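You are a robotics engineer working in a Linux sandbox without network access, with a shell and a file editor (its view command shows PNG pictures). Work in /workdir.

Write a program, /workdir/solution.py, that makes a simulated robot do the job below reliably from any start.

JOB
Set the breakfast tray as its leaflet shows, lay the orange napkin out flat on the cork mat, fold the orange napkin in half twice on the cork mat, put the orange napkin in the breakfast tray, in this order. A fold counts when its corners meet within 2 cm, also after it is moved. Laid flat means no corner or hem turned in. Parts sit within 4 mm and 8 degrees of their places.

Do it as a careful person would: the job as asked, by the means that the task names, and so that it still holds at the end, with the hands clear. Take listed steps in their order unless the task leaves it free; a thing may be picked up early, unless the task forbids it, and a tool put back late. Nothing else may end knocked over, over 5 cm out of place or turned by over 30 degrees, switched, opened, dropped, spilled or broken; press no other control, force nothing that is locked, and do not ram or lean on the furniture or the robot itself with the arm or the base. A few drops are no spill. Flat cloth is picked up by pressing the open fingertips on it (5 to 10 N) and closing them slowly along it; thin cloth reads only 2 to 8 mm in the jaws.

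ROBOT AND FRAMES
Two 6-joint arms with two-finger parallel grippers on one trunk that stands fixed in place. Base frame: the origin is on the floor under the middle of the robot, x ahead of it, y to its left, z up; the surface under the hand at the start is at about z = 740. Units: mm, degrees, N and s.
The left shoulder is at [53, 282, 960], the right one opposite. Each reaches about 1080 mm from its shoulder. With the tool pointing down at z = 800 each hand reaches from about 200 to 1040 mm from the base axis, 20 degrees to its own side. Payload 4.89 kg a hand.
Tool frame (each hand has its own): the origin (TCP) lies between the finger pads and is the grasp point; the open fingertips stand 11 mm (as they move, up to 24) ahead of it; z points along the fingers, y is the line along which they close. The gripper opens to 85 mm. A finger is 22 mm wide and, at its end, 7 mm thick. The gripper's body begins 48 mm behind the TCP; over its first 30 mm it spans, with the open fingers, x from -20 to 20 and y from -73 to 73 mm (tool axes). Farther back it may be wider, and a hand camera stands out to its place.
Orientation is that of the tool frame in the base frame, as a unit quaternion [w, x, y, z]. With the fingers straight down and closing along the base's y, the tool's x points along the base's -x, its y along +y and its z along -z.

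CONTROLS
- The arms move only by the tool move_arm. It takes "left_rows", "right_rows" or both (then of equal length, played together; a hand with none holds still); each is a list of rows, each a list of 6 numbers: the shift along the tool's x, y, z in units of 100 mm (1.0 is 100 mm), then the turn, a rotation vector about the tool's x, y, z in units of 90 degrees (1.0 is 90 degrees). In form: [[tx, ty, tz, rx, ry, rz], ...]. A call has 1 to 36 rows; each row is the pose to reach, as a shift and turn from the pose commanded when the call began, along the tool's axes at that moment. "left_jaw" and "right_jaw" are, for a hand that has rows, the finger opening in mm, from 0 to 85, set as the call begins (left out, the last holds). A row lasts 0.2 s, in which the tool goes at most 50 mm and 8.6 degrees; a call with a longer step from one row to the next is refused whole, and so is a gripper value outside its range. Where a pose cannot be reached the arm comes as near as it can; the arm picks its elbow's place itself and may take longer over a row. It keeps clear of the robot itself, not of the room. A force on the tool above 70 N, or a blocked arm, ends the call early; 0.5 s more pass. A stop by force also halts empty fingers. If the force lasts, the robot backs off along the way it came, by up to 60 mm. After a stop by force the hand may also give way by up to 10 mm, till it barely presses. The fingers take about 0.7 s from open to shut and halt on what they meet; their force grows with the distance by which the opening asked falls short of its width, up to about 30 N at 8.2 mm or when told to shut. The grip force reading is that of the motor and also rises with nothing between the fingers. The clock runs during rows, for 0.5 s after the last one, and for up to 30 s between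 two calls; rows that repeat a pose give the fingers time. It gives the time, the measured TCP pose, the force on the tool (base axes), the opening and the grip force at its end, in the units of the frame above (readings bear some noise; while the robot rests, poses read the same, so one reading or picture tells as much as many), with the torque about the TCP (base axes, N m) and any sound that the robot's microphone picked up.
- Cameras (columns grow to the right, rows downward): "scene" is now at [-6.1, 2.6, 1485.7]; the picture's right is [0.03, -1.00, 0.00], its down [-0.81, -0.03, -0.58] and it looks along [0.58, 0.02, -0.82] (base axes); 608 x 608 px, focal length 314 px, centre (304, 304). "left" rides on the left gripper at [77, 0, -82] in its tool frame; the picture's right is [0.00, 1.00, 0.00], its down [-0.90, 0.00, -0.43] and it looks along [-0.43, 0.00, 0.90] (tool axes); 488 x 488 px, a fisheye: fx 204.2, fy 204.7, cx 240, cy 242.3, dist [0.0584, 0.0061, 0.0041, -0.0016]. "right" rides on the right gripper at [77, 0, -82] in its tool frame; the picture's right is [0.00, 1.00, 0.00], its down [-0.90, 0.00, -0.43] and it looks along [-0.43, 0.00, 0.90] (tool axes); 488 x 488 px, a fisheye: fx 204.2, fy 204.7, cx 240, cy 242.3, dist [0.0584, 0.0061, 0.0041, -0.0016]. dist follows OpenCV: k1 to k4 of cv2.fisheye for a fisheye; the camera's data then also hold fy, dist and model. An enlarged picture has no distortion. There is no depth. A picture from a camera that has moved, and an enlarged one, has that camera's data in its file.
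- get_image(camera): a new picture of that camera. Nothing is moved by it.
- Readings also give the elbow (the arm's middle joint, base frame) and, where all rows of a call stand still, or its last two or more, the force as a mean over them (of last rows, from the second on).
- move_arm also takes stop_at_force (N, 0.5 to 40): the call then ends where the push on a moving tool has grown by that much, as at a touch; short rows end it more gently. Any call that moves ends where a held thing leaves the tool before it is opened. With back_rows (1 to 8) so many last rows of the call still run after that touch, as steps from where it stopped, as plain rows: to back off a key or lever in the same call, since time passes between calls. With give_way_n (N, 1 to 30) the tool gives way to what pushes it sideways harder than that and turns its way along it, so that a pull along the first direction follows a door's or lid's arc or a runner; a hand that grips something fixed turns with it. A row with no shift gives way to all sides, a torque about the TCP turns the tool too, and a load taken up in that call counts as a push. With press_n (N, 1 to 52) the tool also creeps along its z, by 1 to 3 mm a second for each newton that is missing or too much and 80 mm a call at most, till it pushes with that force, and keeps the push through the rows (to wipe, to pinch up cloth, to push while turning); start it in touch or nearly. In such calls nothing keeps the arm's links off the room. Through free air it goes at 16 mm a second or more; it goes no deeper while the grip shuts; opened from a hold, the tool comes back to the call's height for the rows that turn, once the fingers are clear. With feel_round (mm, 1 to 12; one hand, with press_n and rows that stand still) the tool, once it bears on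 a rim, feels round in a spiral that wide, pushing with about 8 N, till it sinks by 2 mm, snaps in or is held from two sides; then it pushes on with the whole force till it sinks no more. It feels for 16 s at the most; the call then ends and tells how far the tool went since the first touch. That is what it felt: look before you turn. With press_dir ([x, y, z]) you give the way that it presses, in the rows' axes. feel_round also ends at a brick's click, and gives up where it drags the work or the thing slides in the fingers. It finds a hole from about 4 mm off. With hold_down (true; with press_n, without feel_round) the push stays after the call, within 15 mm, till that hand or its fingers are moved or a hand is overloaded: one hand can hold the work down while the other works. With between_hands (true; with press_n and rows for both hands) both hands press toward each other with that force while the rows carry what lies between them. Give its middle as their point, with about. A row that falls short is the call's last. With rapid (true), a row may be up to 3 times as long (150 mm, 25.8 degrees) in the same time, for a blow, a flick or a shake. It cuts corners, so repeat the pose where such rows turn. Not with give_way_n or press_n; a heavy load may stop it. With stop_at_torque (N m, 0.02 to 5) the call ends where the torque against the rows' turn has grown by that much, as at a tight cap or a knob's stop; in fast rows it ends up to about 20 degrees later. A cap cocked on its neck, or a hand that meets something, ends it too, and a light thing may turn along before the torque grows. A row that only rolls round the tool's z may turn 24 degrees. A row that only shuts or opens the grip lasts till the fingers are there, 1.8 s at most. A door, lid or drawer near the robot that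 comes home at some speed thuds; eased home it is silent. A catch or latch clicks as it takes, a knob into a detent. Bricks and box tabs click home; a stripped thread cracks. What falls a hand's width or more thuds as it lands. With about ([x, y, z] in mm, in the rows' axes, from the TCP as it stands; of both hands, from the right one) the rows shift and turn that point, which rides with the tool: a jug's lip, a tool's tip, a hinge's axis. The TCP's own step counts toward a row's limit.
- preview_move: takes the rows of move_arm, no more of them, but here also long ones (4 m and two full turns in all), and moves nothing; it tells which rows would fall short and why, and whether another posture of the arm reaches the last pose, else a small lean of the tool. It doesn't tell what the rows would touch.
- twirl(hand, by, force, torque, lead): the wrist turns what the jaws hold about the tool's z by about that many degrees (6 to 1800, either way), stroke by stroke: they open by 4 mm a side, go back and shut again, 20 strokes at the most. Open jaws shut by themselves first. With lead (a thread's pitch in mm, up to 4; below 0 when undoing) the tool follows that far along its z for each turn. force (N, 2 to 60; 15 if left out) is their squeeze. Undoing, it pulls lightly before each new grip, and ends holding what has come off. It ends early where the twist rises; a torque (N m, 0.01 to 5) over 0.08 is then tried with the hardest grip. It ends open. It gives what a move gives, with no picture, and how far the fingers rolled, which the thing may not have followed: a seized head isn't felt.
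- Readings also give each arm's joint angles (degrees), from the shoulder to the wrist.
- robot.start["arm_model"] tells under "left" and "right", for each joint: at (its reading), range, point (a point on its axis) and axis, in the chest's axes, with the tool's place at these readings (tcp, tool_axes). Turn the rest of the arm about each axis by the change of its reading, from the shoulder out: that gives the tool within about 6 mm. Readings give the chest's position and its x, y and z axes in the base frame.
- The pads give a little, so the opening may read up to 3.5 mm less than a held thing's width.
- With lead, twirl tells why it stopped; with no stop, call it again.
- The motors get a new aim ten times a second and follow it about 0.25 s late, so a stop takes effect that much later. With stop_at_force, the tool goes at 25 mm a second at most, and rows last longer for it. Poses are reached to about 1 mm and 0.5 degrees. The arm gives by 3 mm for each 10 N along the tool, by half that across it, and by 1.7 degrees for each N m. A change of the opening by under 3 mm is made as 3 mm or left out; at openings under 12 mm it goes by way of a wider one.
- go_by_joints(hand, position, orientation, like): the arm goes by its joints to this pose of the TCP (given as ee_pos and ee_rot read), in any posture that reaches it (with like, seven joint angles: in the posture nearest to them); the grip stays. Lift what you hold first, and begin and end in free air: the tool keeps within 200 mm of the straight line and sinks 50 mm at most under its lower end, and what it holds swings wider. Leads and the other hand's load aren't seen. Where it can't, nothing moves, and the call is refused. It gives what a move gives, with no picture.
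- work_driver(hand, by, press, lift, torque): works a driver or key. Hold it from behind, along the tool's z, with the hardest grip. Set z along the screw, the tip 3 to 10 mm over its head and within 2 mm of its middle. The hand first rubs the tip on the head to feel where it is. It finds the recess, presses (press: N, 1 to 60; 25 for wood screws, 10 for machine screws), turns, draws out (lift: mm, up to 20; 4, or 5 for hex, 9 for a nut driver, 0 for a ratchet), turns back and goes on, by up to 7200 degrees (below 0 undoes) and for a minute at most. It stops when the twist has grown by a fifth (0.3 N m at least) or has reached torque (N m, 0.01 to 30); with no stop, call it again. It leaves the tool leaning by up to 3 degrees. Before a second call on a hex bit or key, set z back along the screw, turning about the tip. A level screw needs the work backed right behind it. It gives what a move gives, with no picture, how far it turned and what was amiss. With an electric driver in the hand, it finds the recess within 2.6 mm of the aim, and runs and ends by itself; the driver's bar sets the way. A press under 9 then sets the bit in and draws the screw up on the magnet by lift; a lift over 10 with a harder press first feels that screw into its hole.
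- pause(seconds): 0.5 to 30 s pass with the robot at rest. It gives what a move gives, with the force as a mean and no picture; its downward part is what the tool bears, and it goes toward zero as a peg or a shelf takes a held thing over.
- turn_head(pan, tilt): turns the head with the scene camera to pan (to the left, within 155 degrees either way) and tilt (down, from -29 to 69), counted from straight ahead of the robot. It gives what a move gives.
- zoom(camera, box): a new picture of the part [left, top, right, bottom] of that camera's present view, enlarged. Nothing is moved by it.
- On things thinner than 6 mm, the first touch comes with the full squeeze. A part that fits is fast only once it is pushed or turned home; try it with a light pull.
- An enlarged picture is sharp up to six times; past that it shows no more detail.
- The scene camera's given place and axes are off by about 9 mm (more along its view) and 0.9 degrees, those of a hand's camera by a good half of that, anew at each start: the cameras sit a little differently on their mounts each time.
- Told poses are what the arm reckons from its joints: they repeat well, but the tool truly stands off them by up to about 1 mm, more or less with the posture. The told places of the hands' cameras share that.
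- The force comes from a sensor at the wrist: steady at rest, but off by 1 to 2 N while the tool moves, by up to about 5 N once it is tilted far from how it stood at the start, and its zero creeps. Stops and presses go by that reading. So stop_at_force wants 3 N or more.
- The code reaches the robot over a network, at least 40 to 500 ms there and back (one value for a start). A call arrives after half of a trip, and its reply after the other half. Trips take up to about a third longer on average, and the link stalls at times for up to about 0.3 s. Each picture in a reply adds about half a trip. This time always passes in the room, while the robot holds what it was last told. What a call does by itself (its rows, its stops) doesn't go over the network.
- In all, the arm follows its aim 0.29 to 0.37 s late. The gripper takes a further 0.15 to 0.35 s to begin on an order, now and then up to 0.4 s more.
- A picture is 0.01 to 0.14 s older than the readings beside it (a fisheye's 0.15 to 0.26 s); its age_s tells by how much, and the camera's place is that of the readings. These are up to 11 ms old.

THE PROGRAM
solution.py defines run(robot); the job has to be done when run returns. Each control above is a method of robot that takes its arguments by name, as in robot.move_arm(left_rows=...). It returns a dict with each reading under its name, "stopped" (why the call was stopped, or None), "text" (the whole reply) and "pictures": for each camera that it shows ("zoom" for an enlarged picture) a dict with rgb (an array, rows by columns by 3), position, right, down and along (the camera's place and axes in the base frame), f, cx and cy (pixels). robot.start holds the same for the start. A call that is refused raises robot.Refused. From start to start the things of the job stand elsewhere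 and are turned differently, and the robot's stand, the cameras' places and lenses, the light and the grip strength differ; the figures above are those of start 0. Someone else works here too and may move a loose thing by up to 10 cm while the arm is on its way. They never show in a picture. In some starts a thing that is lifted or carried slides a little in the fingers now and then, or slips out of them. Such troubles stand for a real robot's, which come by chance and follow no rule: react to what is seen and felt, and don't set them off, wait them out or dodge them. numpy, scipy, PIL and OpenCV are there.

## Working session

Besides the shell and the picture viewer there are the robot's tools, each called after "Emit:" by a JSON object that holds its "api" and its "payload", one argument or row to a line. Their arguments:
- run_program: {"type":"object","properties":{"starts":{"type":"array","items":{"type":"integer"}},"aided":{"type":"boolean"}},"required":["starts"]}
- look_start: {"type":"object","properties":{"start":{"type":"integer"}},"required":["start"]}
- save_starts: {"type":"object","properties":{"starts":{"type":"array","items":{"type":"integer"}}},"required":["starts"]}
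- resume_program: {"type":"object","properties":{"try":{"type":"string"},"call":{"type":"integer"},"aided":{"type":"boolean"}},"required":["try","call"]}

Start 0 reads:
time_s: 0.0
left_ee_pos: [649.5, 254.9, 1045.6]
left_ee_rot: [0.0, 0.0, 1.0, 0.0]
left_ft_force: [0.0, 0.0, 0.0]
left_moment: [0.0, 0.0, 0.0]
left_opening: 85.3
left_gripper_force: 0.1
left_joint angles: [3.0, 15.6, 0.0, 86.5, 102.1, 90.0, 3.0]
left_elbow: [174.0, 407.0, 1368.8]
right_ee_pos: [651.5, -280.2, 1020.1]
right_ee_rot: [0.0, 0.0, 1.0, 0.0]
right_ft_force: [0.0, 0.0, 0.0]
right_moment: [0.0, 0.0, 0.0]
right_opening: 85.3
right_gripper_force: 0.0
right_joint angles: [0.6, 15.8, 0.0, 90.0, 105.8, 90.0, 0.6]
right_elbow: [175.1, -412.0, 1368.9]
chest position: [0.1, 0.1, 960.1]
chest axes: [[1.0, 0.0, 0.0], [0.0, 1.0, 0.0], [0.0, 0.0, 1.0]]
head pan, tilt: [1.9, 54.6]
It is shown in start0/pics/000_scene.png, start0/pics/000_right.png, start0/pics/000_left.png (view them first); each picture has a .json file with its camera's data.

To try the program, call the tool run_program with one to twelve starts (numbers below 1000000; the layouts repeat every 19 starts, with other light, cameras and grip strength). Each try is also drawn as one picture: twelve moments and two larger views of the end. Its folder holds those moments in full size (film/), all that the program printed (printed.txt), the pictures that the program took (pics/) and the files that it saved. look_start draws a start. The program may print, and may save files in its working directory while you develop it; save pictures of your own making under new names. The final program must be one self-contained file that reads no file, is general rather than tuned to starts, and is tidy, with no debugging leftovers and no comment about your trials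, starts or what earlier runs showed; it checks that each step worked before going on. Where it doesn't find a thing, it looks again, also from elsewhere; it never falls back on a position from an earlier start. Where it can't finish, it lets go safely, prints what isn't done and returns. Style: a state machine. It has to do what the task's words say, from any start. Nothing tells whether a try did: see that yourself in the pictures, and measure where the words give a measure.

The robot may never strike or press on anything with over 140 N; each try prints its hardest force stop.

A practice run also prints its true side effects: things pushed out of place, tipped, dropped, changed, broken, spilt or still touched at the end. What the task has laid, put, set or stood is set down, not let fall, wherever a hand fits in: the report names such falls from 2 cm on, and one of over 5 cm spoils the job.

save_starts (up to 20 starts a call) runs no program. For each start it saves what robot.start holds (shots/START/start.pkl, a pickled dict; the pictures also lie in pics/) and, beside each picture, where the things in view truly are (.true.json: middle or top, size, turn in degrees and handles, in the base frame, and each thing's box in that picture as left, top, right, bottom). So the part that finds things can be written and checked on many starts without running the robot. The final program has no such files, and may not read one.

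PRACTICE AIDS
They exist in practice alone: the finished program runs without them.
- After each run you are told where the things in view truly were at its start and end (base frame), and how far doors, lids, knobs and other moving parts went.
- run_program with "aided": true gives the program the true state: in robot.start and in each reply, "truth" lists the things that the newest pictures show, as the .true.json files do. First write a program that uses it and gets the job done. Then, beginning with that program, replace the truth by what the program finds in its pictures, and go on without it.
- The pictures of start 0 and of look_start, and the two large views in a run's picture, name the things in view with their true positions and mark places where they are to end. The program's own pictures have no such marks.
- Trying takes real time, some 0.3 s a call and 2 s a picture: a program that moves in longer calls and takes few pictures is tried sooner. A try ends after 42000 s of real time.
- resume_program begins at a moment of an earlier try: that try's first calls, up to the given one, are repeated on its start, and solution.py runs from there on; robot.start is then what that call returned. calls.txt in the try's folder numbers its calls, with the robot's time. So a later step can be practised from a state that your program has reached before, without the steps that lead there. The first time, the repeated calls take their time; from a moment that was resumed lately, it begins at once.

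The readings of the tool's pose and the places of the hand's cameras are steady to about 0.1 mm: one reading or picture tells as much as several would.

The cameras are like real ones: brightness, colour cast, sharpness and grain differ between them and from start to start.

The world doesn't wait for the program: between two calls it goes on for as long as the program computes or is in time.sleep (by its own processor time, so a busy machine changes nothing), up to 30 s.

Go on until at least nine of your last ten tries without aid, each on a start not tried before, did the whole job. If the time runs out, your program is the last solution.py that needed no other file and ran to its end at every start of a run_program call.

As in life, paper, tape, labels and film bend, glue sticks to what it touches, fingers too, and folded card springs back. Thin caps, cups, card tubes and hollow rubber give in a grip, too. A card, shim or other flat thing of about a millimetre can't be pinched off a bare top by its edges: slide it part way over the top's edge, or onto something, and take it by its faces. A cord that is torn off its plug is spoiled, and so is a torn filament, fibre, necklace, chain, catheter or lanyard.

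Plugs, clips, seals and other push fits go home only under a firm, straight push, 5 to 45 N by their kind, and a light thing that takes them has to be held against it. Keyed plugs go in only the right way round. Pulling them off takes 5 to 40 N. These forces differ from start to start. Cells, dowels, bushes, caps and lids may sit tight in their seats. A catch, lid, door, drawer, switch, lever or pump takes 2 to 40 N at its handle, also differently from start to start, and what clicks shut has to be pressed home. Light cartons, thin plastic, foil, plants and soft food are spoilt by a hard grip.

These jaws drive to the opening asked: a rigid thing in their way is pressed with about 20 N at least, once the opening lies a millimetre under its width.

```bash
cd /workdir; ls -laR . | head -50; for f in start0/pics/*.json; do echo $f; cat $f; echo; done; nproc; free -g; python3 -c "import cv2, numpy, scipy; print(cv2.__version__, numpy.__version__, scipy.__version__)"
```

```text
.:
total 16
drwxr-xr-x  4 agent agent 4096 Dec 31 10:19 .
drwxr-xr-x 22 root  root  4096 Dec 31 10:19 ..
drwxr-xr-x  2 agent agent 4096 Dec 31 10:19 pics
drwxr-xr-x  3 agent agent 4096 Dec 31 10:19 start0

./pics:
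total 8
drwxr-xr-x 2 agent agent 4096 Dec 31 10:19 .
drwxr-xr-x 4 agent agent 4096 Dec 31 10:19 ..

./start0:
total 12
drwxr-xr-x 3 agent agent 4096 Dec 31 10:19 .
drwxr-xr-x 4 agent agent 4096 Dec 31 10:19 ..
drwxr-xr-x 2 agent agent 4096 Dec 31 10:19 pics

./start0/pics:
total 1252
drwxr-xr-x 2 agent agent   4096 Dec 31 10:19 .
drwxr-xr-x 3 agent agent   4096 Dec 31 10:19 ..
-rw-r--r-- 1 agent agent    269 Jan  1  1970 000_left.json
-rw-r--r-- 1 agent agent 306736 Jan  1  1970 000_left.png
-rw-r--r-- 1 agent agent    272 Jan  1  1970 000_right.json
-rw-r--r-- 1 agent agent 365821 Jan  1  1970 000_right.png
-rw-r--r-- 1 agent agent    192 Jan  1  1970 000_scene.json
-rw-r--r-- 1 agent agent 584874 Jan  1  1970 000_scene.png
start0/pics/000_left.json
{"position": [573.7, 255.1, 1126.6], "right": [0.0013, 1.0, -0.0003], "down": [0.9031, -0.001, 0.4293], "along": [0.4293, -0.0008, -0.9031], "f": 204.2, "cx": 240.0, "cy": 242.3, "fy": 204.7, "dist": [0.0584, 0.0061, 0.0041, -0.0016], "model": "fisheye", "age_s": 0.25}
start0/pics/000_right.json
{"position": [574.4, -280.3, 1101.3], "right": [0.0013, 1.0, -0.0001], "down": [0.9031, -0.0011, 0.4293], "along": [0.4293, -0.0006, -0.9031], "f": 204.2, "cx": 240.0, "cy": 242.3, "fy": 204.7, "dist": [0.0584, 0.0061, 0.0041, -0.0016], "model": "fisheye", "age_s": 0.176}
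start0/pics/000_scene.json
{"position": [-6.1, 2.6, 1485.7], "right": [0.0324, -0.9995, 0.0], "down": [-0.8149, -0.0264, -0.579], "along": [0.5787, 0.0187, -0.8153], "f": 314.1, "cx": 304.0, "cy": 304.0, "age_s": 0.028}
2
               total        used        free      shared  buff/cache   available
Mem:               3           0           3           0           0           3
Swap:              0           0           0
4.12.0 2.3.5 1.16.1
```

View /workdir/start0/pics/000_scene.png

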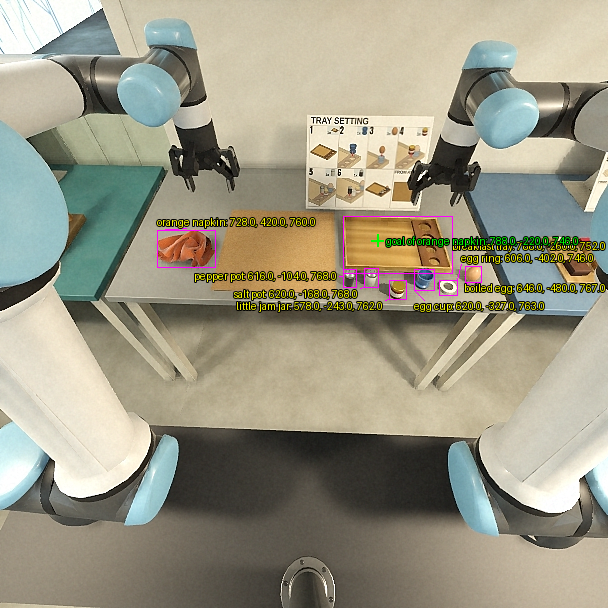

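View /workdir/start0/pics/000_right.png

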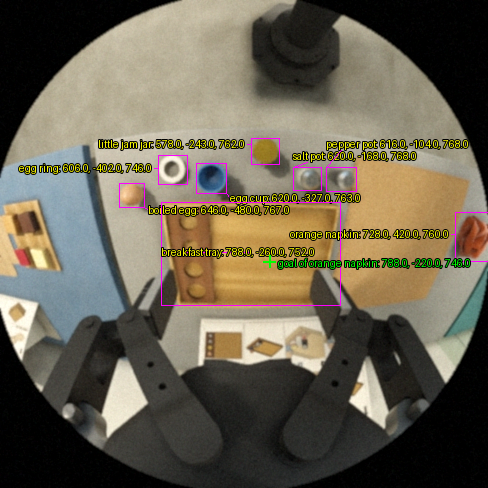

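View /workdir/start0/pics/000_left.png

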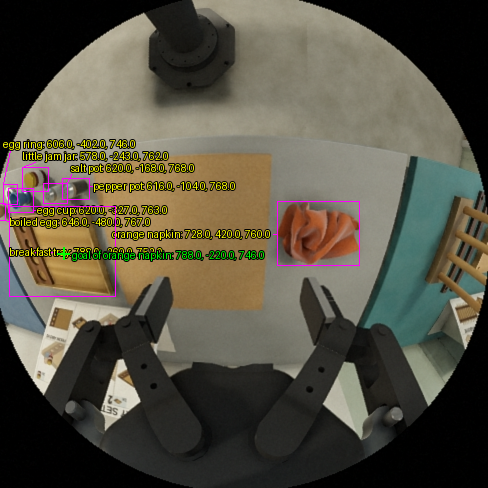

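Emit:
{"api": "save_starts", "payload": {
  "starts": [0,1,2,3,4,5,6,7,8,9,10,11,12,13,14,15,16,17,18,19]
}}

```text
shots/0: start.pkl, pics/000_scene.true.json, pics/000_right.true.json, pics/000_left.true.json
shots/1: start.pkl, pics/000_scene.true.json, pics/000_right.true.json, pics/000_left.true.json
shots/2: start.pkl, pics/000_scene.true.json, pics/000_right.true.json, pics/000_left.true.json
shots/3: start.pkl, pics/000_scene.true.json, pics/000_right.true.json, pics/000_left.true.json
shots/4: start.pkl, pics/000_scene.true.json, pics/000_right.true.json, pics/000_left.true.json
shots/5: start.pkl, pics/000_scene.true.json, pics/000_right.true.json, pics/000_left.true.json
shots/6: start.pkl, pics/000_scene.true.json, pics/000_right.true.json, pics/000_left.true.json
shots/7: start.pkl, pics/000_scene.true.json, pics/000_right.true.json, pics/000_left.true.json
shots/8: start.pkl, pics/000_scene.true.json, pics/000_right.true.json, pics/000_left.true.json
shots/9: start.pkl, pics/000_scene.true.json, pics/000_right.true.json, pics/000_left.true.json
shots/10: start.pkl, pics/000_scene.true.json, pics/000_right.true.json, pics/000_left.true.json
shots/11: start.pkl, pics/000_scene.true.json, pics/000_right.true.json, pics/000_left.true.json
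shots/12: start.pkl, pics/000_scene.true.json, pics/000_right.true.json, pics/000_left.true.json
shots/13: start.pkl, pics/000_scene.true.json, pics/000_right.true.json, pics/000_left.true.json
shots/14: start.pkl, pics/000_scene.true.json, pics/000_right.true.json, pics/000_left.true.json
shots/15: start.pkl, pics/000_scene.true.json, pics/000_right.true.json, pics/000_left.true.json
shots/16: start.pkl, pics/000_scene.true.json, pics/000_right.true.json, pics/000_left.true.json
shots/17: start.pkl, pics/000_scene.true.json, pics/000_right.true.json, pics/000_left.true.json
shots/18: start.pkl, pics/000_scene.true.json, pics/000_right.true.json, pics/000_left.true.json
shots/19: start.pkl, pics/000_scene.true.json, pics/000_right.true.json, pics/000_left.true.json
```

```bash
cd /workdir; ls -la . shots/0 shots/0/pics; cat shots/0/pics/000_scene.true.json; echo; python3 -c "
import pickle
d=pickle.load(open('shots/0/start.pkl','rb'))
for k,v in d.items():
    if k=='pictures':
        for c,p in v.items(): print(c,{a:(b if a!='rgb' else b.shape) for a,b in p.items()})
    else: print(k,repr(v))
"
```

```text
.:
total 20
drwxr-xr-x  5 agent agent 4096 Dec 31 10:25 .
drwxr-xr-x 22 root  root  4096 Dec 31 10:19 ..
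drwxr-xr-x  2 agent agent 4096 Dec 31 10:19 pics
drwxr-xr-x 22 agent agent 4096 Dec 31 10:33 shots
drwxr-xr-x  3 agent agent 4096 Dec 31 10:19 start0

shots/0:
total 2496
drwxr-xr-x  3 agent agent    4096 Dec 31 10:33 .
drwxr-xr-x 22 agent agent    4096 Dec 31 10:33 ..
drwxr-xr-x  2 agent agent    4096 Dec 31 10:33 pics
-rw-r--r--  1 agent agent 2542731 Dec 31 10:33 start.pkl

shots/0/pics:
total 1292
drwxr-xr-x 2 agent agent   4096 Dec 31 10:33 .
drwxr-xr-x 3 agent agent   4096 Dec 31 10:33 ..
-rw-r--r-- 1 agent agent    269 Jan  1  1970 000_left.json
-rw-r--r-- 1 agent agent 308303 Jan  1  1970 000_left.png
-rw-r--r-- 1 agent agent   1723 Jan  1  1970 000_left.true.json
-rw-r--r-- 1 agent agent    272 Jan  1  1970 000_right.json
-rw-r--r-- 1 agent agent 374070 Jan  1  1970 000_right.png
-rw-r--r-- 1 agent agent   1739 Jan  1  1970 000_right.true.json
-rw-r--r-- 1 agent agent    192 Jan  1  1970 000_scene.json
-rw-r--r-- 1 agent agent 598976 Jan  1  1970 000_scene.png
-rw-r--r-- 1 agent agent   1739 Jan  1  1970 000_scene.true.json
{"time_s": 0.0, "things": [{"name": "egg cup", "centre": [620.0, -327.0, 763.0], "size": [48.0, 48.0, 46.0], "yaw": -99.0, "tilt": 0, "foot_top_z": [740.0, 786.0], "box": [414, 269, 434, 290]}, {"name": "boiled egg", "centre": [646.0, -480.0, 767.0], "size": [41.0, 41.0, 54.0], "yaw": 27.0, "tilt": 0, "foot_top_z": [740.0, 794.0], "box": [465, 266, 481, 282]}, {"name": "salt pot", "centre": [620.0, -168.0, 768.0], "size": [32.0, 32.0, 56.0], "yaw": 9.0, "tilt": 0, "foot_top_z": [740.0, 796.0], "box": [364, 268, 378, 287]}, {"name": "pepper pot", "centre": [616.0, -104.0, 768.0], "size": [32.0, 32.0, 56.0], "yaw": 99.0, "tilt": 0, "foot_top_z": [740.0, 796.0], "box": [343, 269, 356, 287]}, {"name": "little jam jar", "centre": [578.0, -243.0, 762.0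], "size": [39.0, 39.0, 45.0], "yaw": 9.0, "tilt": 0, "foot_top_z": [740.0, 785.0], "box": [389, 280, 406, 299]}, {"name": "orange napkin", "centre": [728.0, 420.0, 760.0], "corners": [[696.0, 510.0, 740.0], [673.0, 357.0, 741.0], [794.0, 387.0, 741.0], [768.0, 535.0, 752.0]], "top_z": 796.0, "own_corners": [[690.0, 433.0, 743.0], [741.0, 335.0, 743.0], [768.0, 535.0, 752.0], [696.0, 510.0, 740.0]], "lies_open": 0.22, "box": [157, 230, 215, 267]}, {"name": "cork mat", "top": [763.0, 125.0, 743.0], "size": [380.0, 380.0], "yaw": -90.0}, {"name": "breakfast tray", "top": [788.0, -220.0, 746.0], "size": [234.0, 224.0], "yaw": -90.0}, {"name": "egg ring", "centre": [606.0, -402.0, 746.0], "size": [48.0, 48.0, 12.0], "yaw": -90.0, "tilt": 0, "foot_top_z": [740.0, 752.0], "box": [439, 280, 457, 295]}, {"name": "breakfast tray", "centre": [788.0, -260.0, 752.0], "size": [330.0, 240.0, 24.0], "yaw": -90.0, "tilt": 0, "foot_top_z": [740.0, 764.0], "box": [343, 216, 452, 273]}]}
stopped None
text 'time_s: 0.0\nleft_ee_pos: [649.5, 254.9, 1045.6]\nleft_ee_rot: [0.0, 0.0, 1.0, 0.0]\nleft_ft_force: [0.0, 0.0, 0.0]\nleft_moment: [0.0, 0.0, 0.0]\nleft_opening: 85.3\nleft_gripper_force: 0.1\nleft_joint angles: [3.0, 15.6, 0.0, 86.5, 102.1, 90.0, 3.0]\nleft_elbow: [174.0, 407.0, 1368.8]\nright_ee_pos: [651.5, -280.2, 1020.1]\nright_ee_rot: [0.0, 0.0, 1.0, 0.0]\nright_ft_force: [0.0, 0.0, 0.0]\nright_moment: [0.0, 0.0, 0.0]\nright_opening: 85.3\nright_gripper_force: 0.0\nright_joint angles: [0.6, 15.8, 0.0, 90.0, 105.8, 90.0, 0.6]\nright_elbow: [175.1, -412.0, 1368.9]\nchest position: [0.1, 0.1, 960.1]\nchest axes: [[1.0, 0.0, 0.0], [0.0, 1.0, 0.0], [0.0, 0.0, 1.0]]\nhead pan, tilt: [1.9, 54.6]'
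time_s 0.0
left_ee_pos [649.5, 254.9, 1045.6]
left_ee_rot [0.0, 0.0, 1.0, 0.0]
left_ft_force [0.0, 0.0, 0.0]
left_moment [0.0, 0.0, 0.0]
left_opening 85.3
left_gripper_force 0.1
left_joint angles [3.0, 15.6, 0.0, 86.5, 102.1, 90.0, 3.0]
left_elbow [174.0, 407.0, 1368.8]
right_ee_pos [651.5, -280.2, 1020.1]
right_ee_rot [0.0, 0.0, 1.0, 0.0]
right_ft_force [0.0, 0.0, 0.0]
right_moment [0.0, 0.0, 0.0]
right_opening 85.3
right_gripper_force 0.0
right_joint angles [0.6, 15.8, 0.0, 90.0, 105.8, 90.0, 0.6]
right_elbow [175.1, -412.0, 1368.9]
chest position [0.1, 0.1, 960.1]
chest axes [[1.0, 0.0, 0.0], [0.0, 1.0, 0.0], [0.0, 0.0, 1.0]]
head pan, tilt [1.9, 54.6]
scene {'position': array([  -6.1,    2.6, 1485.7]), 'right': array([ 0.0324, -0.9995,  0.    ]), 'down': array([-0.8149, -0.0264, -0.579 ]), 'along': array([ 0.5787,  0.0187, -0.8153]), 'f': 314.1, 'cx': 304.0, 'cy': 304.0, 'age_s': 0.028, 'rgb': (608, 608, 3)}
right {'position': array([ 574.4, -280.3, 1101.3]), 'right': array([ 1.3e-03,  1.0e+00, -1.0e-04]), 'down': array([ 0.9031, -0.0011,  0.4293]), 'along': array([ 4.293e-01, -6.000e-04, -9.031e-01]), 'f': 204.2, 'cx': 240.0, 'cy': 242.3, 'fy': 204.7, 'dist': array([ 0.0584,  0.0061,  0.0041, -0.0016]), 'model': 'fisheye', 'age_s': 0.176, 'rgb': (488, 488, 3)}
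left {'position': array([ 573.7,  255.1, 1126.6]), 'right': array([ 1.3e-03,  1.0e+00, -3.0e-04]), 'down': array([ 0.9031, -0.001 ,  0.4293]), 'along': array([ 4.293e-01, -8.000e-04, -9.031e-01]), 'f': 204.2, 'cx': 240.0, 'cy': 242.3, 'fy': 204.7, 'dist': array([ 0.0584,  0.0061,  0.0041, -0.0016]), 'model': 'fisheye', 'age_s': 0.25, 'rgb': (488, 488, 3)}
arm_model {'left': {'at': [3.0, 15.57, 0.0, 86.49, 102.08, 89.99, 2.99], 'range': [[-170.0, 170.0], [-95.0, 112.0], [0.0, 0.0], [2.0, 164.0], [-66.0, 273.0], [-170.0, 170.0], [-175.0, 175.0]], 'point': [[60.0, 420.0, 0.0], [52.8, 282.2, 0.0], [52.8, 282.2, 0.0], [173.5, 407.0, 409.4], [556.4, 387.0, 327.5], [549.7, 260.1, 327.5], [649.6, 254.9, 227.6]], 'axis': [[0.0, 0.0, -1.0], [0.0524, 0.9986, 0.0], [0.0, 0.0, 0.0], [0.0524, 0.9986, 0.0], [-0.0524, -0.9986, 0.0], [0.9986, -0.0524, 0.0004], [-0.0004, 0.0002, 1.0]], 'slides': [False, False, False, False, False, False, False], 'tcp': [649.7, 254.9, 85.5], 'tool_axes': [[-1.0, 0.0002, -0.0004], [0.0002, 1.0, -0.0002], [0.0004, -0.0002, -1.0]]}, 'right': {'at': [0.56, 15.78, 0.0, 90.02, 105.82, 90.0, 0.58], 'range': [[-170.0, 170.0], [-95.0, 112.0], [0.0, 0.0], [2.0, 164.0], [-66.0, 273.0], [-170.0, 170.0], [-175.0, 175.0]], 'point': [[60.0, -420.0, 0.0], [58.7, -282.0, 0.0], [58.7, -282.0, 0.0], [175.5, -411.9, 409.0], [552.7, -408.2, 302.2], [551.4, -281.2, 302.2], [651.5, -280.2, 202.3]], 'axis': [[0.0, 0.0, 1.0], [-0.0097, 1.0, 0.0], [0.0, 0.0, 0.0], [-0.0097, 1.0, 0.0], [0.0097, -1.0, 0.0], [-1.0, -0.0097, -0.0004], [0.0004, 0.0001, -1.0]], 'slides': [False, False, False, False, False, False, False], 'tcp': [651.5, -280.2, 60.2], 'tool_axes': [[-1.0, 0.0005, -0.0004], [0.0005, 1.0, 0.0001], [0.0004, 0.0001, -1.0]]}}
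```

```bash
cd /workdir; python3 -c "
import json,pickle
import numpy as np
from PIL import Image
ims=[]
for s in range(20):
    t=json.load(open(f'shots/{s}/pics/000_scene.true.json'))
    d=pickle.load(open(f'shots/{s}/start.pkl','rb'))
    print('---',s,d['left_ee_pos'],d['right_ee_pos'],d['chest position'],d['scene']['position'],d['scene']['f'],d['head pan, tilt'], d['left']['f'])
    for th in t['things']:
        print('   ',th['name'],th.get('centre',th.get('top')),th.get('size'),th.get('yaw'),th.get('own_corners',''),th.get('lies_open',''))
    ims.append(d['scene']['rgb'][90:340,80:530])
rows=[np.hstack(ims[i:i+4]) for i in range(0,20,4)]
Image.fromarray(np.vstack(rows)).save('pics/all.png')
"
```

```text
Traceback (most recent call last):
  File "<string>", line 9, in <module>
    print('---',s,d['left_ee_pos'],d['right_ee_pos'],d['chest position'],d['scene']['position'],d['scene']['f'],d['head pan, tilt'], d['left']['f'])
                                                                         ~^^^^^^^^^
KeyError: 'scene'
```

View /workdir/pics/all.png

```text
The path /workdir/pics/all.png does not exist. Please provide a valid path.
```

```bash
cd /workdir; python3 -c "
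import json,pickle
import numpy as np
from PIL import Image
ims=[]
for s in range(20):
    t=json.load(open(f'shots/{s}/pics/000_scene.true.json'))
    d=pickle.load(open(f'shots/{s}/start.pkl','rb'))
    P=d['pictures']
    print('---',s,d['left_ee_pos'],d['right_ee_pos'],d['chest position'],P['scene']['position'],P['scene']['f'],d['head pan, tilt'], P['left']['f'])
    print('  ','; '.join('%s %s %s %s'%(th['name'],[int(v) for v in th.get('centre',th.get('top'))],[int(v) for v in th.get('size',[])] if s<4 else '',th.get('yaw',th.get('lies_open'))) for th in t['things']))
    ims.append(P['scene']['rgb'][90:340,80:530])
rows=[np.hstack(ims[i:i+4]) for i in range(0,20,4)]
Image.fromarray(np.vstack(rows)).save('pics/all.png')
"
```

```text
--- 0 [649.5, 254.9, 1045.6] [651.5, -280.2, 1020.1] [0.1, 0.1, 960.1] [  -6.1    2.6 1485.7] 314.1 [1.9, 54.6] 204.2
   egg cup [620, -327, 763] [48, 48, 46] -99.0; boiled egg [646, -480, 767] [41, 41, 54] 27.0; salt pot [620, -168, 768] [32, 32, 56] 9.0; pepper pot [616, -104, 768] [32, 32, 56] 99.0; little jam jar [578, -243, 762] [39, 39, 45] 9.0; orange napkin [728, 420, 760] [] 0.22; cork mat [763, 125, 743] [380, 380] -90.0; breakfast tray [788, -220, 746] [234, 224] -90.0; egg ring [606, -402, 746] [48, 48, 12] -90.0; breakfast tray [788, -260, 752] [330, 240, 24] -90.0
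--- 1 [547.6, 267.6, 993.5] [697.3, -225.3, 984.5] [0.2, 0.0, 960.3] [ 5.2000e+00 -2.0000e-01  1.5014e+03] 255.3 [-0.1, 44.1] 204.2
   egg cup [499, -271, 763] [48, 48, 46] -81.0; boiled egg [517, -383, 771] [41, 41, 54] -94.0; salt pot [513, -181, 768] [32, 32, 56] -163.0; pepper pot [530, -61, 768] [32, 32, 56] -5.0; little jam jar [514, -457, 762] [39, 39, 45] 66.0; orange napkin [657, 454, 758] [] 0.2; cork mat [663, 175, 743] [380, 380] -90.0; breakfast tray [688, -170, 746] [234, 224] -90.0; breakfast tray [688, -210, 752] [330, 240, 24] -90.0; breakfast tray leaflet [981, -174, 873] [420, 193, 265] -92.0; egg ring [517, -383, 746] [48, 48, 12] -94.0
--- 2 [559.5, 34.6, 1043.4] [467.2, -466.7, 1057.8] [-0.1, 0.1, 960.1] [ -13.8  -16.7 1479.4] 311.8 [-13.0, 59.2] 204.2
   egg cup [447, -326, 763] [48, 48, 46] 118.0; boiled egg [447, -642, 767] [41, 41, 54] 97.0; salt pot [469, -488, 768] [32, 32, 56] 155.0; pepper pot [407, -242, 768] [32, 32, 56] 135.0; little jam jar [456, -409, 762] [39, 39, 45] 104.0; orange napkin [592, 258, 761] [] 0.19; cork mat [613, -25, 743] [380, 380] -90.0; breakfast tray [638, -370, 746] [234, 224] -90.0; egg ring [456, -552, 746] [48, 48, 12] -90.0; breakfast tray [638, -410, 752] [330, 240, 24] -90.0
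--- 3 [517.1, 215.9, 1076.2] [662.0, -264.6, 1059.5] [-0.1, -0.1, 959.9] [   1.7   -4.4 1496. ] 246.4 [-2.9, 47.6] 204.2
   egg cup [571, -322, 763] [48, 48, 46] 68.0; boiled egg [647, -475, 771] [41, 41, 54] -109.0; salt pot [564, -122, 768] [32, 32, 56] -96.0; pepper pot [552, -205, 768] [32, 32, 56] -65.0; little jam jar [554, -532, 762] [39, 39, 45] -89.0; orange napkin [789, 429, 760] [] 0.26; cork mat [713, 125, 743] [380, 380] -90.0; breakfast tray [738, -220, 746] [234, 224] -90.0; breakfast tray [738, -260, 752] [330, 240, 24] -90.0; egg ring [647, -475, 746] [48, 48, 12] -109.0; breakfast tray leaflet [1030, -212, 873] [420, 193, 265] -92.0
--- 4 [632.3, 241.5, 1007.8] [557.9, -295.1, 1084.7] [-0.1, -0.2, 959.9] [  -4.3    5.  1488.1] 234.1 [3.5, 52.9] 204.2
   egg cup [506, -329, 763]  -80.0; boiled egg [517, -405, 771]  -71.0; salt pot [478, -104, 768]  72.0; pepper pot [605, -482, 768]  123.0; little jam jar [509, -222, 762]  -91.0; orange napkin [658, 467, 762]  0.23; cork mat [663, 125, 743]  -90.0; breakfast tray [688, -220, 746]  -90.0; egg ring [517, -405, 746]  -71.0; breakfast tray [688, -260, 752]  -90.0
--- 5 [545.0, 130.5, 1075.9] [504.6, -321.6, 1064.1] [-0.0, 0.1, 960.1] [  -7.3   -8.4 1484.8] 284.6 [-6.1, 55.3] 204.2
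   egg cup [664, -596, 763]  -92.0; boiled egg [548, -504, 771]  -95.0; salt pot [573, -223, 768]  11.0; pepper pot [561, -445, 768]  94.0; little jam jar [560, -346, 762]  -82.0; orange napkin [692, 333, 762]  0.18; cork mat [713, 25, 743]  -90.0; breakfast tray [738, -320, 746]  -90.0; egg ring [548, -504, 746]  -95.0; breakfast tray [738, -360, 752]  -90.0
--- 6 [557.9, 241.6, 1024.0] [524.9, -197.0, 1044.8] [0.1, 0.0, 960.0] [   3.3    3.6 1498.4] 306.7 [2.3, 46.0] 204.2
   egg cup [621, -342, 763]  27.0; boiled egg [601, -432, 771]  -120.0; salt pot [612, -111, 768]  -59.0; pepper pot [629, -175, 768]  30.0; little jam jar [602, -254, 762]  -90.0; orange napkin [739, 422, 762]  0.2; cork mat [763, 125, 743]  -90.0; breakfast tray [788, -220, 746]  -90.0; egg ring [601, -432, 746]  -120.0; breakfast tray [788, -260, 752]  -90.0
--- 7 [686.0, 205.6, 1021.3] [543.9, -304.2, 1058.9] [-0.1, -0.1, 959.9] [ 5.000e-01 -1.020e+01  1.495e+03] 240.7 [-6.7, 48.2] 204.2
   egg cup [556, -425, 763]  -90.0; boiled egg [548, -316, 767]  102.0; salt pot [523, -228, 768]  -170.0; pepper pot [577, -231, 768]  34.0; little jam jar [612, -629, 762]  -178.0; orange napkin [715, 349, 760]  0.22; cork mat [713, 25, 743]  -90.0; breakfast tray [738, -320, 746]  -90.0; egg ring [556, -502, 746]  -90.0; breakfast tray [738, -360, 752]  -90.0
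--- 8 [555.6, 238.9, 1043.4] [540.0, -301.2, 1037.9] [0.0, 0.0, 960.0] [   5.4    5.1 1502. ] 260.0 [3.2, 43.8] 204.2
   egg cup [520, -323, 763]  -87.0; boiled egg [601, -479, 767]  123.0; salt pot [511, -108, 768]  157.0; pepper pot [503, -186, 768]  -158.0; little jam jar [469, -261, 762]  178.0; orange napkin [660, 465, 761]  0.22; cork mat [663, 125, 743]  -90.0; breakfast tray [688, -220, 746]  -90.0; egg ring [506, -402, 746]  -90.0; breakfast tray [688, -260, 752]  -90.0
--- 9 [634.7, 171.8, 1034.7] [666.0, -437.6, 1068.6] [-0.1, -0.0, 960.0] [-7.0000e-01 -1.5000e+00  1.4925e+03] 288.9 [-1.0, 49.9] 204.2
   egg cup [645, -373, 763]  -8.0; boiled egg [673, -515, 767]  -106.0; salt pot [653, -188, 768]  72.0; pepper pot [759, -527, 768]  44.0; little jam jar [667, -300, 762]  73.0; orange napkin [785, 366, 763]  0.19; cork mat [813, 75, 743]  -90.0; breakfast tray [838, -270, 746]  -90.0; egg ring [656, -452, 746]  -90.0; breakfast tray [838, -310, 752]  -90.0
--- 10 [681.5, 303.0, 1052.7] [572.1, -221.6, 1038.4] [0.1, -0.0, 960.1] [-1.9000e+00 -7.0000e-01  1.4909e+03] 289.6 [-0.5, 50.9] 204.2
   egg cup [304, -320, 763]  -86.0; boiled egg [357, -513, 767]  -100.0; salt pot [276, -90, 768]  -67.0; pepper pot [273, -212, 768]  132.0; little jam jar [332, -235, 762]  -95.0; orange napkin [419, 458, 762]  0.17; cork mat [463, 125, 743]  -90.0; breakfast tray [488, -220, 746]  -90.0; breakfast tray [488, -260, 752]  -90.0; breakfast tray leaflet [796, -89, 873]  -82.0; egg ring [306, -402, 746]  -90.0
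--- 11 [561.0, 317.6, 995.1] [540.3, -148.8, 1032.2] [0.0, 0.0, 959.9] [  10.7   10.4 1500.9] 229.9 [6.2, 42.0] 204.2
   egg cup [749, -420, 763]  -77.0; boiled egg [675, -278, 767]  -47.0; salt pot [633, -57, 768]  -101.0; pepper pot [627, -119, 768]  -100.0; little jam jar [645, -186, 762]  -13.0; orange napkin [843, 474, 759]  0.2; cork mat [813, 175, 743]  -90.0; breakfast tray [838, -170, 746]  -90.0; egg ring [656, -352, 746]  -90.0; breakfast tray [838, -210, 752]  -90.0
--- 12 [660.2, 299.0, 1025.1] [593.5, -229.2, 1015.3] [0.0, 0.1, 960.1] [ 6.3000e+00 -7.0000e-01  1.5031e+03] 284.0 [-0.5, 43.0] 204.2
   egg cup [635, -317, 763]  -136.0; boiled egg [649, -492, 767]  72.0; salt pot [673, -117, 768]  -19.0; pepper pot [612, -147, 768]  69.0; little jam jar [676, -193, 762]  -30.0; orange napkin [791, 414, 759]  0.27; cork mat [813, 125, 743]  -90.0; breakfast tray [838, -220, 746]  -90.0; egg ring [656, -402, 746]  -90.0; breakfast tray [838, -260, 752]  -90.0
--- 13 [599.2, 222.6, 1028.8] [630.4, -302.5, 1020.6] [0.1, -0.0, 960.1] [1.1000e+01 1.3000e+00 1.5127e+03] 260.3 [0.8, 37.2] 204.2
   egg cup [676, -323, 763]  -90.0; boiled egg [697, -496, 767]  25.0; salt pot [614, -178, 768]  -75.0; pepper pot [650, -85, 768]  -9.0; little jam jar [674, -253, 762]  -64.0; orange napkin [879, 426, 762]  0.18; cork mat [813, 125, 743]  -90.0; breakfast tray [838, -220, 746]  -90.0; egg ring [656, -402, 746]  -90.0; breakfast tray [838, -260, 752]  -90.0
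--- 14 [467.9, -75.4, 1023.0] [206.3, -924.5, 1032.4] [0.1, 0.2, 960.0] [ -17.1  -46.2 1489.3] 297.5 [-33.8, 52.0] 204.2
   egg cup [248, -669, 763]  -108.0; boiled egg [295, -572, 767]  139.0; salt pot [380, -494, 768]  -135.0; pepper pot [352, -542, 768]  -121.0; little jam jar [320, -634, 762]  -144.0; orange napkin [854, -250, 763]  0.2; cork mat [663, -486, 743]  -135.0; breakfast tray [437, -748, 746]  -135.0; egg ring [180, -748, 746]  -135.0; breakfast tray [409, -776, 752]  -135.0; lemon square [18, -1167, 762]  -137.0; brownie [-52, -1096, 762]  -132.0; breakfast tray leaflet [596, -1009, 873]  -132.0
--- 15 [642.4, 74.7, 980.0] [558.7, -444.0, 1015.7] [-0.0, -0.1, 960.0] [ -11.3  -14.8 1481.6] 301.5 [-11.2, 57.6] 204.2
   egg cup [500, -469, 763]  -94.0; boiled egg [535, -650, 767]  -106.0; salt pot [523, -261, 768]  -31.0; pepper pot [501, -324, 768]  58.0; little jam jar [512, -405, 762]  -91.0; orange napkin [691, 272, 760]  0.19; cork mat [663, -25, 743]  -90.0; breakfast tray [688, -370, 746]  -90.0; egg ring [506, -552, 746]  -90.0; breakfast tray [688, -410, 752]  -90.0
--- 16 [593.8, 159.4, 1045.4] [561.7, -313.3, 999.5] [-0.1, -0.0, 960.1] [   6.    -2.8 1503. ] 265.2 [-1.7, 43.1] 204.2
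   egg cup [662, -384, 763]  -93.0; boiled egg [661, -506, 771]  -78.0; salt pot [605, -87, 768]  -94.0; pepper pot [677, -232, 768]  162.0; little jam jar [641, -306, 762]  -81.0; orange napkin [854, 369, 760]  0.23; cork mat [813, 75, 743]  -90.0; breakfast tray [838, -270, 746]  -90.0; egg ring [661, -506, 746]  -78.0; breakfast tray [838, -310, 752]  -90.0
--- 17 [537.0, 161.1, 1079.5] [573.5, -315.6, 1045.7] [0.0, -0.3, 960.1] [   9.    -5.4 1508.7] 252.3 [-3.2, 39.7] 204.2
   egg cup [545, -356, 763]  -94.0; boiled egg [584, -555, 767]  112.0; salt pot [558, -161, 768]  160.0; pepper pot [528, -221, 768]  -87.0; little jam jar [541, -290, 762]  -92.0; orange napkin [702, 375, 759]  0.22; cork mat [713, 75, 743]  -90.0; breakfast tray [738, -270, 746]  -90.0; egg ring [556, -452, 746]  -90.0; breakfast tray [738, -310, 752]  -90.0
--- 18 [532.0, 177.6, 1081.4] [568.4, -266.2, 1002.0] [0.0, -0.1, 959.9] [-7.1000e+00  8.0000e-01  1.4845e+03] 260.1 [0.6, 55.5] 204.2
   egg cup [574, -320, 763]  -86.0; boiled egg [617, -505, 767]  174.0; salt pot [559, -115, 768]  152.0; pepper pot [561, -185, 768]  82.0; little jam jar [575, -249, 762]  -103.0; orange napkin [700, 451, 761]  0.2; cork mat [713, 125, 743]  -90.0; breakfast tray [738, -220, 746]  -90.0; egg ring [556, -402, 746]  -90.0; breakfast tray [738, -260, 752]  -90.0
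--- 19 [504.6, 244.0, 1083.0] [657.6, -369.6, 993.2] [-0.2, 0.1, 960.2] [-1.8000e+00 -3.0000e-01  1.4911e+03] 316.0 [-0.2, 50.9] 204.2
   egg cup [620, -327, 763]  -99.0; boiled egg [646, -480, 767]  27.0; salt pot [620, -168, 768]  9.0; pepper pot [616, -104, 768]  99.0; little jam jar [578, -243, 762]  9.0; orange napkin [728, 420, 760]  0.22; cork mat [763, 125, 743]  -90.0; breakfast tray [788, -220, 746]  -90.0; egg ring [606, -402, 746]  -90.0; breakfast tray [788, -260, 752]  -90.0
```

View /workdir/pics/all.png

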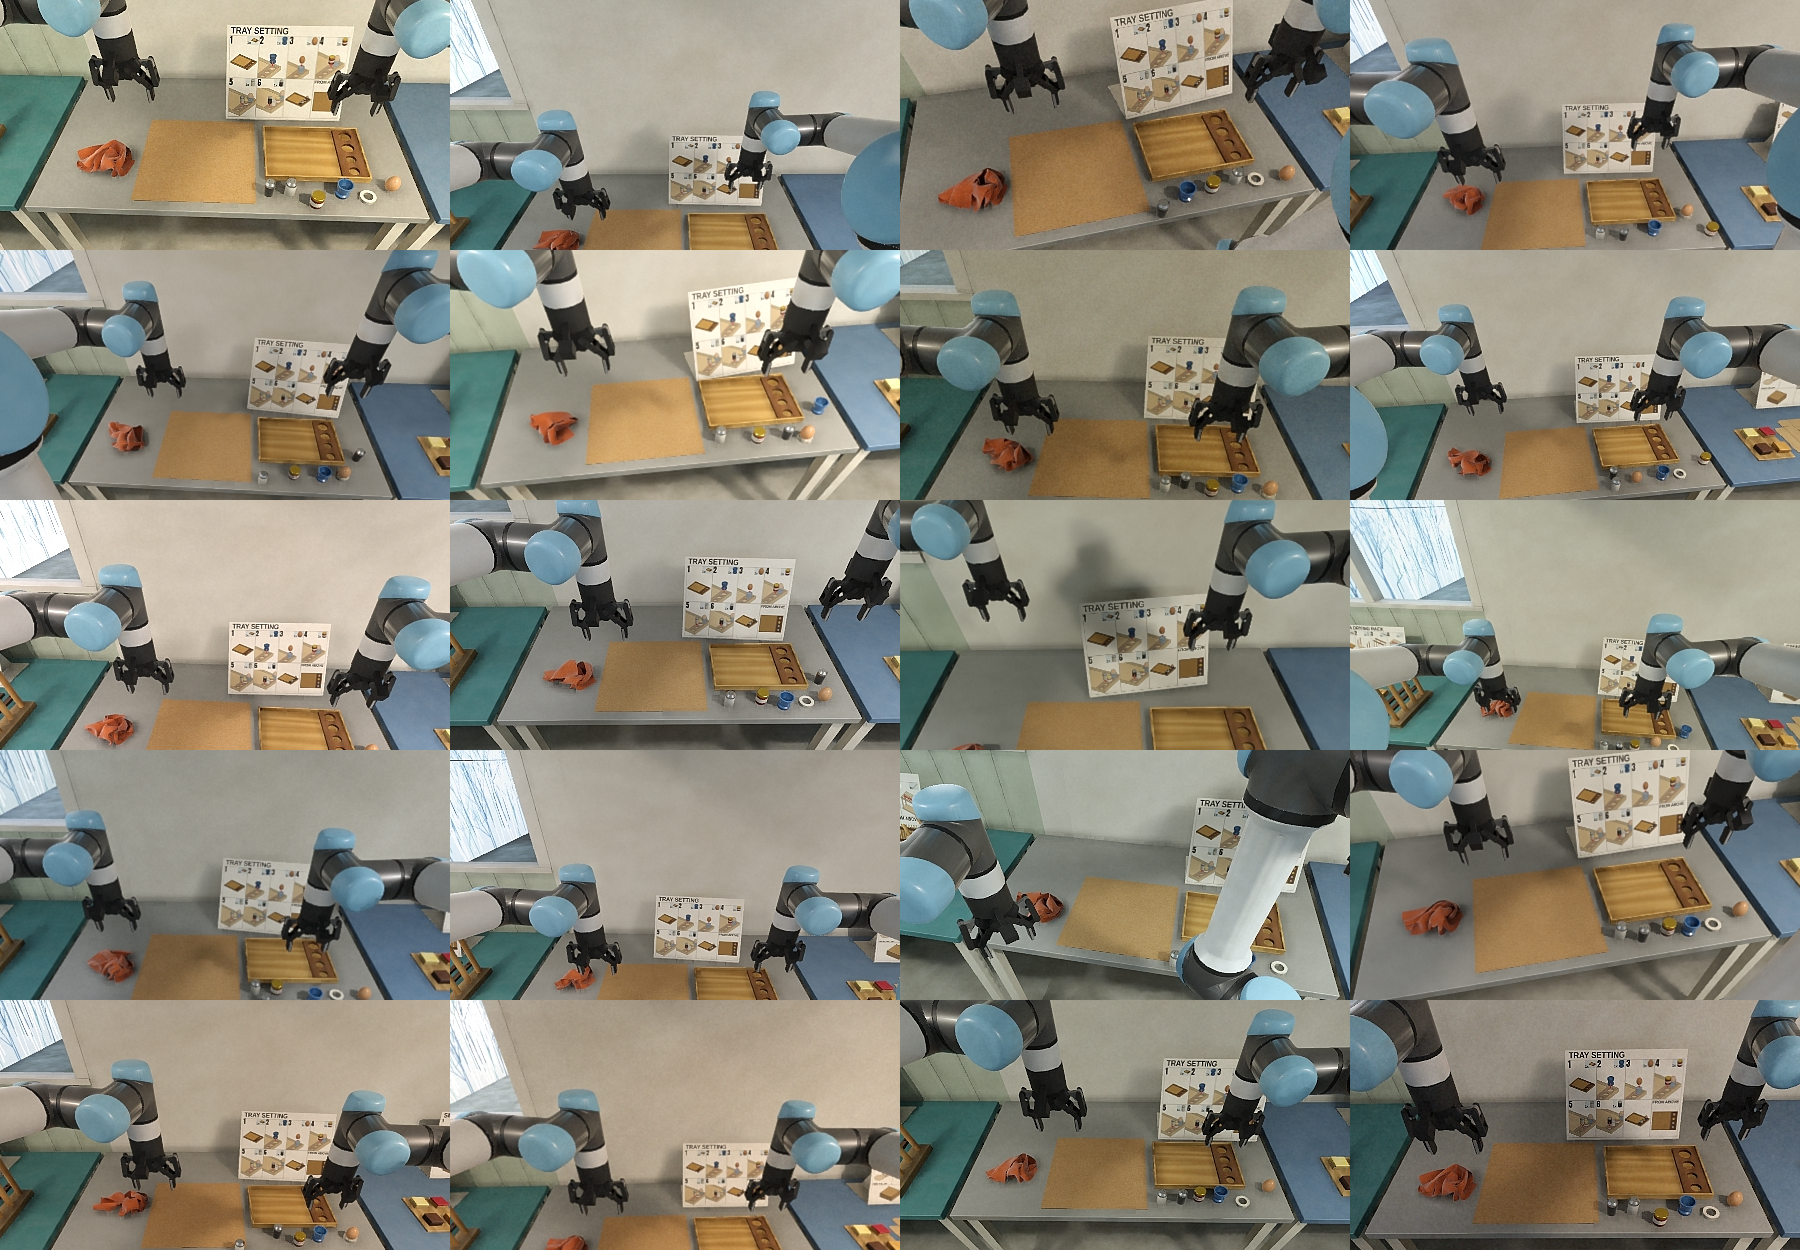

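```bash
cd /workdir; cat > solution.py <<'EOF'
import numpy as np, time
def run(robot):
    t=time.time()
    print([a for a in dir(robot) if not a.startswith('_')])
    r=robot.move_arm(right_rows=[[0.1*i,-0.3*i,-0.1*i,0,0,0] for i in range(1,9)], left_rows=[[0.1*i,0.3*i,-0.1*i,0,0,0] for i in range(1,9)])
    print(r['text'], list(r.keys()), list(r['pictures'].keys()), time.time()-t)
    for box in ([300,100,440,240],[300,110,370,180],[365,110,435,180],[300,155,370,225],[365,155,435,225],[335,190,490,345],[140,200,240,300],[330,240,410,320]):
        r=robot.zoom(camera='scene',box=box)
        p=r['pictures']['zoom']
        print(r['text'], {k:(v if k!='rgb' else v.shape) for k,v in p.items()}, time.time()-t)
    r=robot.zoom(camera='right',box=[200,100,400,300])
    p=r['pictures']['zoom']
    print(r['text'], {k:(v if k!='rgb' else v.shape) for k,v in p.items()}, time.time()-t, list(r.keys()))
    r=robot.preview_move(right_rows=[[-3,0,0,0,0,0],[-7,0,0,0,0,0]])
    print(r)
    r=robot.turn_head(pan=0,tilt=45)
    print(r['text'], list(r['pictures'].keys()), time.time()-t)
    r=robot.pause(seconds=1)
    print(r['text'], list(r['pictures'].keys()), time.time()-t)
EOF
```

```text
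(no output)
```

Emit:
{"api": "run_program", "payload": {
  "starts": [0]
}}

```text
start 0: the program ran to its end; ended at 9 s after 13 calls; force stops 0; side effects: none; picture: runs/002_start0/film.png
truly, at the start (base frame, mm): egg cup middle [620.0, -327.0, 763.0], turned -99.0 degrees; boiled egg middle [646.0, -480.0, 767.0], turned 27.0 degrees; salt pot middle [620.0, -168.0, 768.0], turned 9.0 degrees; pepper pot middle [616.0, -104.0, 768.0], turned 99.0 degrees; little jam jar middle [578.0, -243.0, 762.0], turned 9.0 degrees; orange napkin middle [728.0, 420.0, 760.0], its own corners [[690.0, 433.0, 743.0], [741.0, 335.0, 743.0], [768.0, 535.0, 752.0], [696.0, 510.0, 740.0]], 22% lying open; cork mat top [763.0, 125.0, 743.0], turned -90.0 degrees; breakfast tray top [788.0, -220.0, 746.0], turned -90.0 degrees; egg ring middle [606.0, -402.0, 746.0], turned -90.0 degrees; breakfast tray middle [788.0, -260.0, 752.0], turned -90.0 degrees
truly, at the end (base frame, mm): egg cup middle [620.0, -327.0, 763.0], turned -99.0 degrees; boiled egg middle [646.0, -480.0, 767.0], turned 27.0 degrees; salt pot middle [620.0, -168.0, 768.0], turned 9.0 degrees; pepper pot middle [616.0, -104.0, 768.0], turned 99.0 degrees; little jam jar middle [578.0, -243.0, 762.0], turned 9.0 degrees; orange napkin middle [728.0, 420.0, 760.0], its own corners [[690.0, 433.0, 743.0], [741.0, 335.0, 743.0], [768.0, 535.0, 752.0], [696.0, 510.0, 740.0]], 22% lying open; cork mat top [763.0, 125.0, 743.0], turned -90.0 degrees; breakfast tray top [788.0, -220.0, 746.0], turned -90.0 degrees; egg ring middle [606.0, -402.0, 746.0], turned -90.0 degrees
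   ]), 'down': array([-0.8149, -0.0264, -0.579 ]), 'along': array([ 0.5787,  0.0187, -0.8153]), 'f': 2386.9, 'cx': -197.6, 'cy': 486.4, 'age_s': 0.04, 'rgb': (608, 608, 3)} 13.406112670898438
1.77 times; it has an f, cx and cy of its own {'position': array([ 494. , -520.1, 1181.2]), 'right': array([ 1.6e-03,  1.0e+00, -5.0e-04]), 'down': array([ 0.9032, -0.0013,  0.4291]), 'along': array([ 0.4291, -0.0011, -0.9032]), 'f': 360.6, 'cx': 82.3, 'cy': 360.9, 'age_s': 0.193, 'rgb': (488, 488, 3)} 14.66062593460083 ['stopped', 'text', '1.77 times; it has an f, cx and cy of its own', 'pictures']
{'stopped': None, 'text': 'right hand would fall short: row 2 (row 2: joint 3 at its end (1 is at the shoulder); short by 382.0 mm and 0.0 degrees; no clear posture reaches the last pose from here)', 'right hand would fall short': 'row 2 (row 2: joint 3 at its end (1 is at the shoulder); short by 382.0 mm and 0.0 degrees; no clear posture reaches the last pose from here)', 'pictures': {}}
time_s: 7.1
left_ee_pos: [569.7, 494.8, 1125.3]
left_ee_rot: [0.0, 0.0, 1.0, 0.0]
left_ft_force: [0.1, -0.4, -0.4]
left_moment: [0.07, 0.0, -0.01]
left_opening: 85.3
left_gripper_force: 0.0
left_joint angles: [-23.4, 0.8, 0.0, 91.8, 92.6, 90.0, -23.4]
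left_elbow: [68.1, 415.9, 1384.8]
right_ee_pos: [571.2, -519.9, 1100.4]
right_ee_rot: [0.0, 0.0, 1.0, 0.0]
right_ft_force: [-0.4, 0.5, 0.2]
right_moment: [-0.06, -0.04, 0.0]
right_opening: 85.3
right_gripper_force: 0.0
right_joint angles: [-26.0, 1.8, 0.0, 94.4, 96.2, 90.0, -25.9]
right_elbow: [74.9, -420.2, 1384.9]
chest position: [0.1, 0.1, 960.1]
chest axes: [[1.0, 0.0, 0.0], [0.0, 1.0, 0.0], [0.0, 0.0, 1.0]]
head pan, tilt: [0.1, 45.0] [] 17.241875648498535
time_s: 8.8
left_ee_pos: [569.7, 494.7, 1125.3]
left_ee_rot: [0.0, 0.0, 1.0, 0.0]
left_ft_force: [-0.1, -0.2, -0.6]
left_mean force: [0.09, -0.28, -0.47]
left_moment: [0.04, -0.03, -0.02]
left_opening: 85.3
left_gripper_force: 0.0
left_joint angles: [-23.4, 0.8, 0.0, 91.8, 92.6, 90.0, -23.4]
left_elbow: [68.1, 415.9, 1384.8]
right_ee_pos: [571.2, -519.9, 1100.4]
right_ee_rot: [0.0, 0.0, 1.0, 0.0]
right_ft_force: [0.0, 0.8, 0.2]
right_mean force: [-0.18, 0.69, 0.19]
right_moment: [-0.08, 0.01, 0.0]
right_opening: 85.3
right_gripper_force: 0.1
right_joint angles: [-26.0, 1.8, 0.0, 94.4, 96.2, 90.0, -25.9]
right_elbow: [74.9, -420.2, 1384.9]
chest position: [0.1, 0.1, 960.1]
chest axes: [[1.0, 0.0, 0.0], [0.0, 1.0, 0.0], [0.0, 0.0, 1.0]]
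head pan, tilt: [0.1, 45.0] [] 19.581876039505005
```

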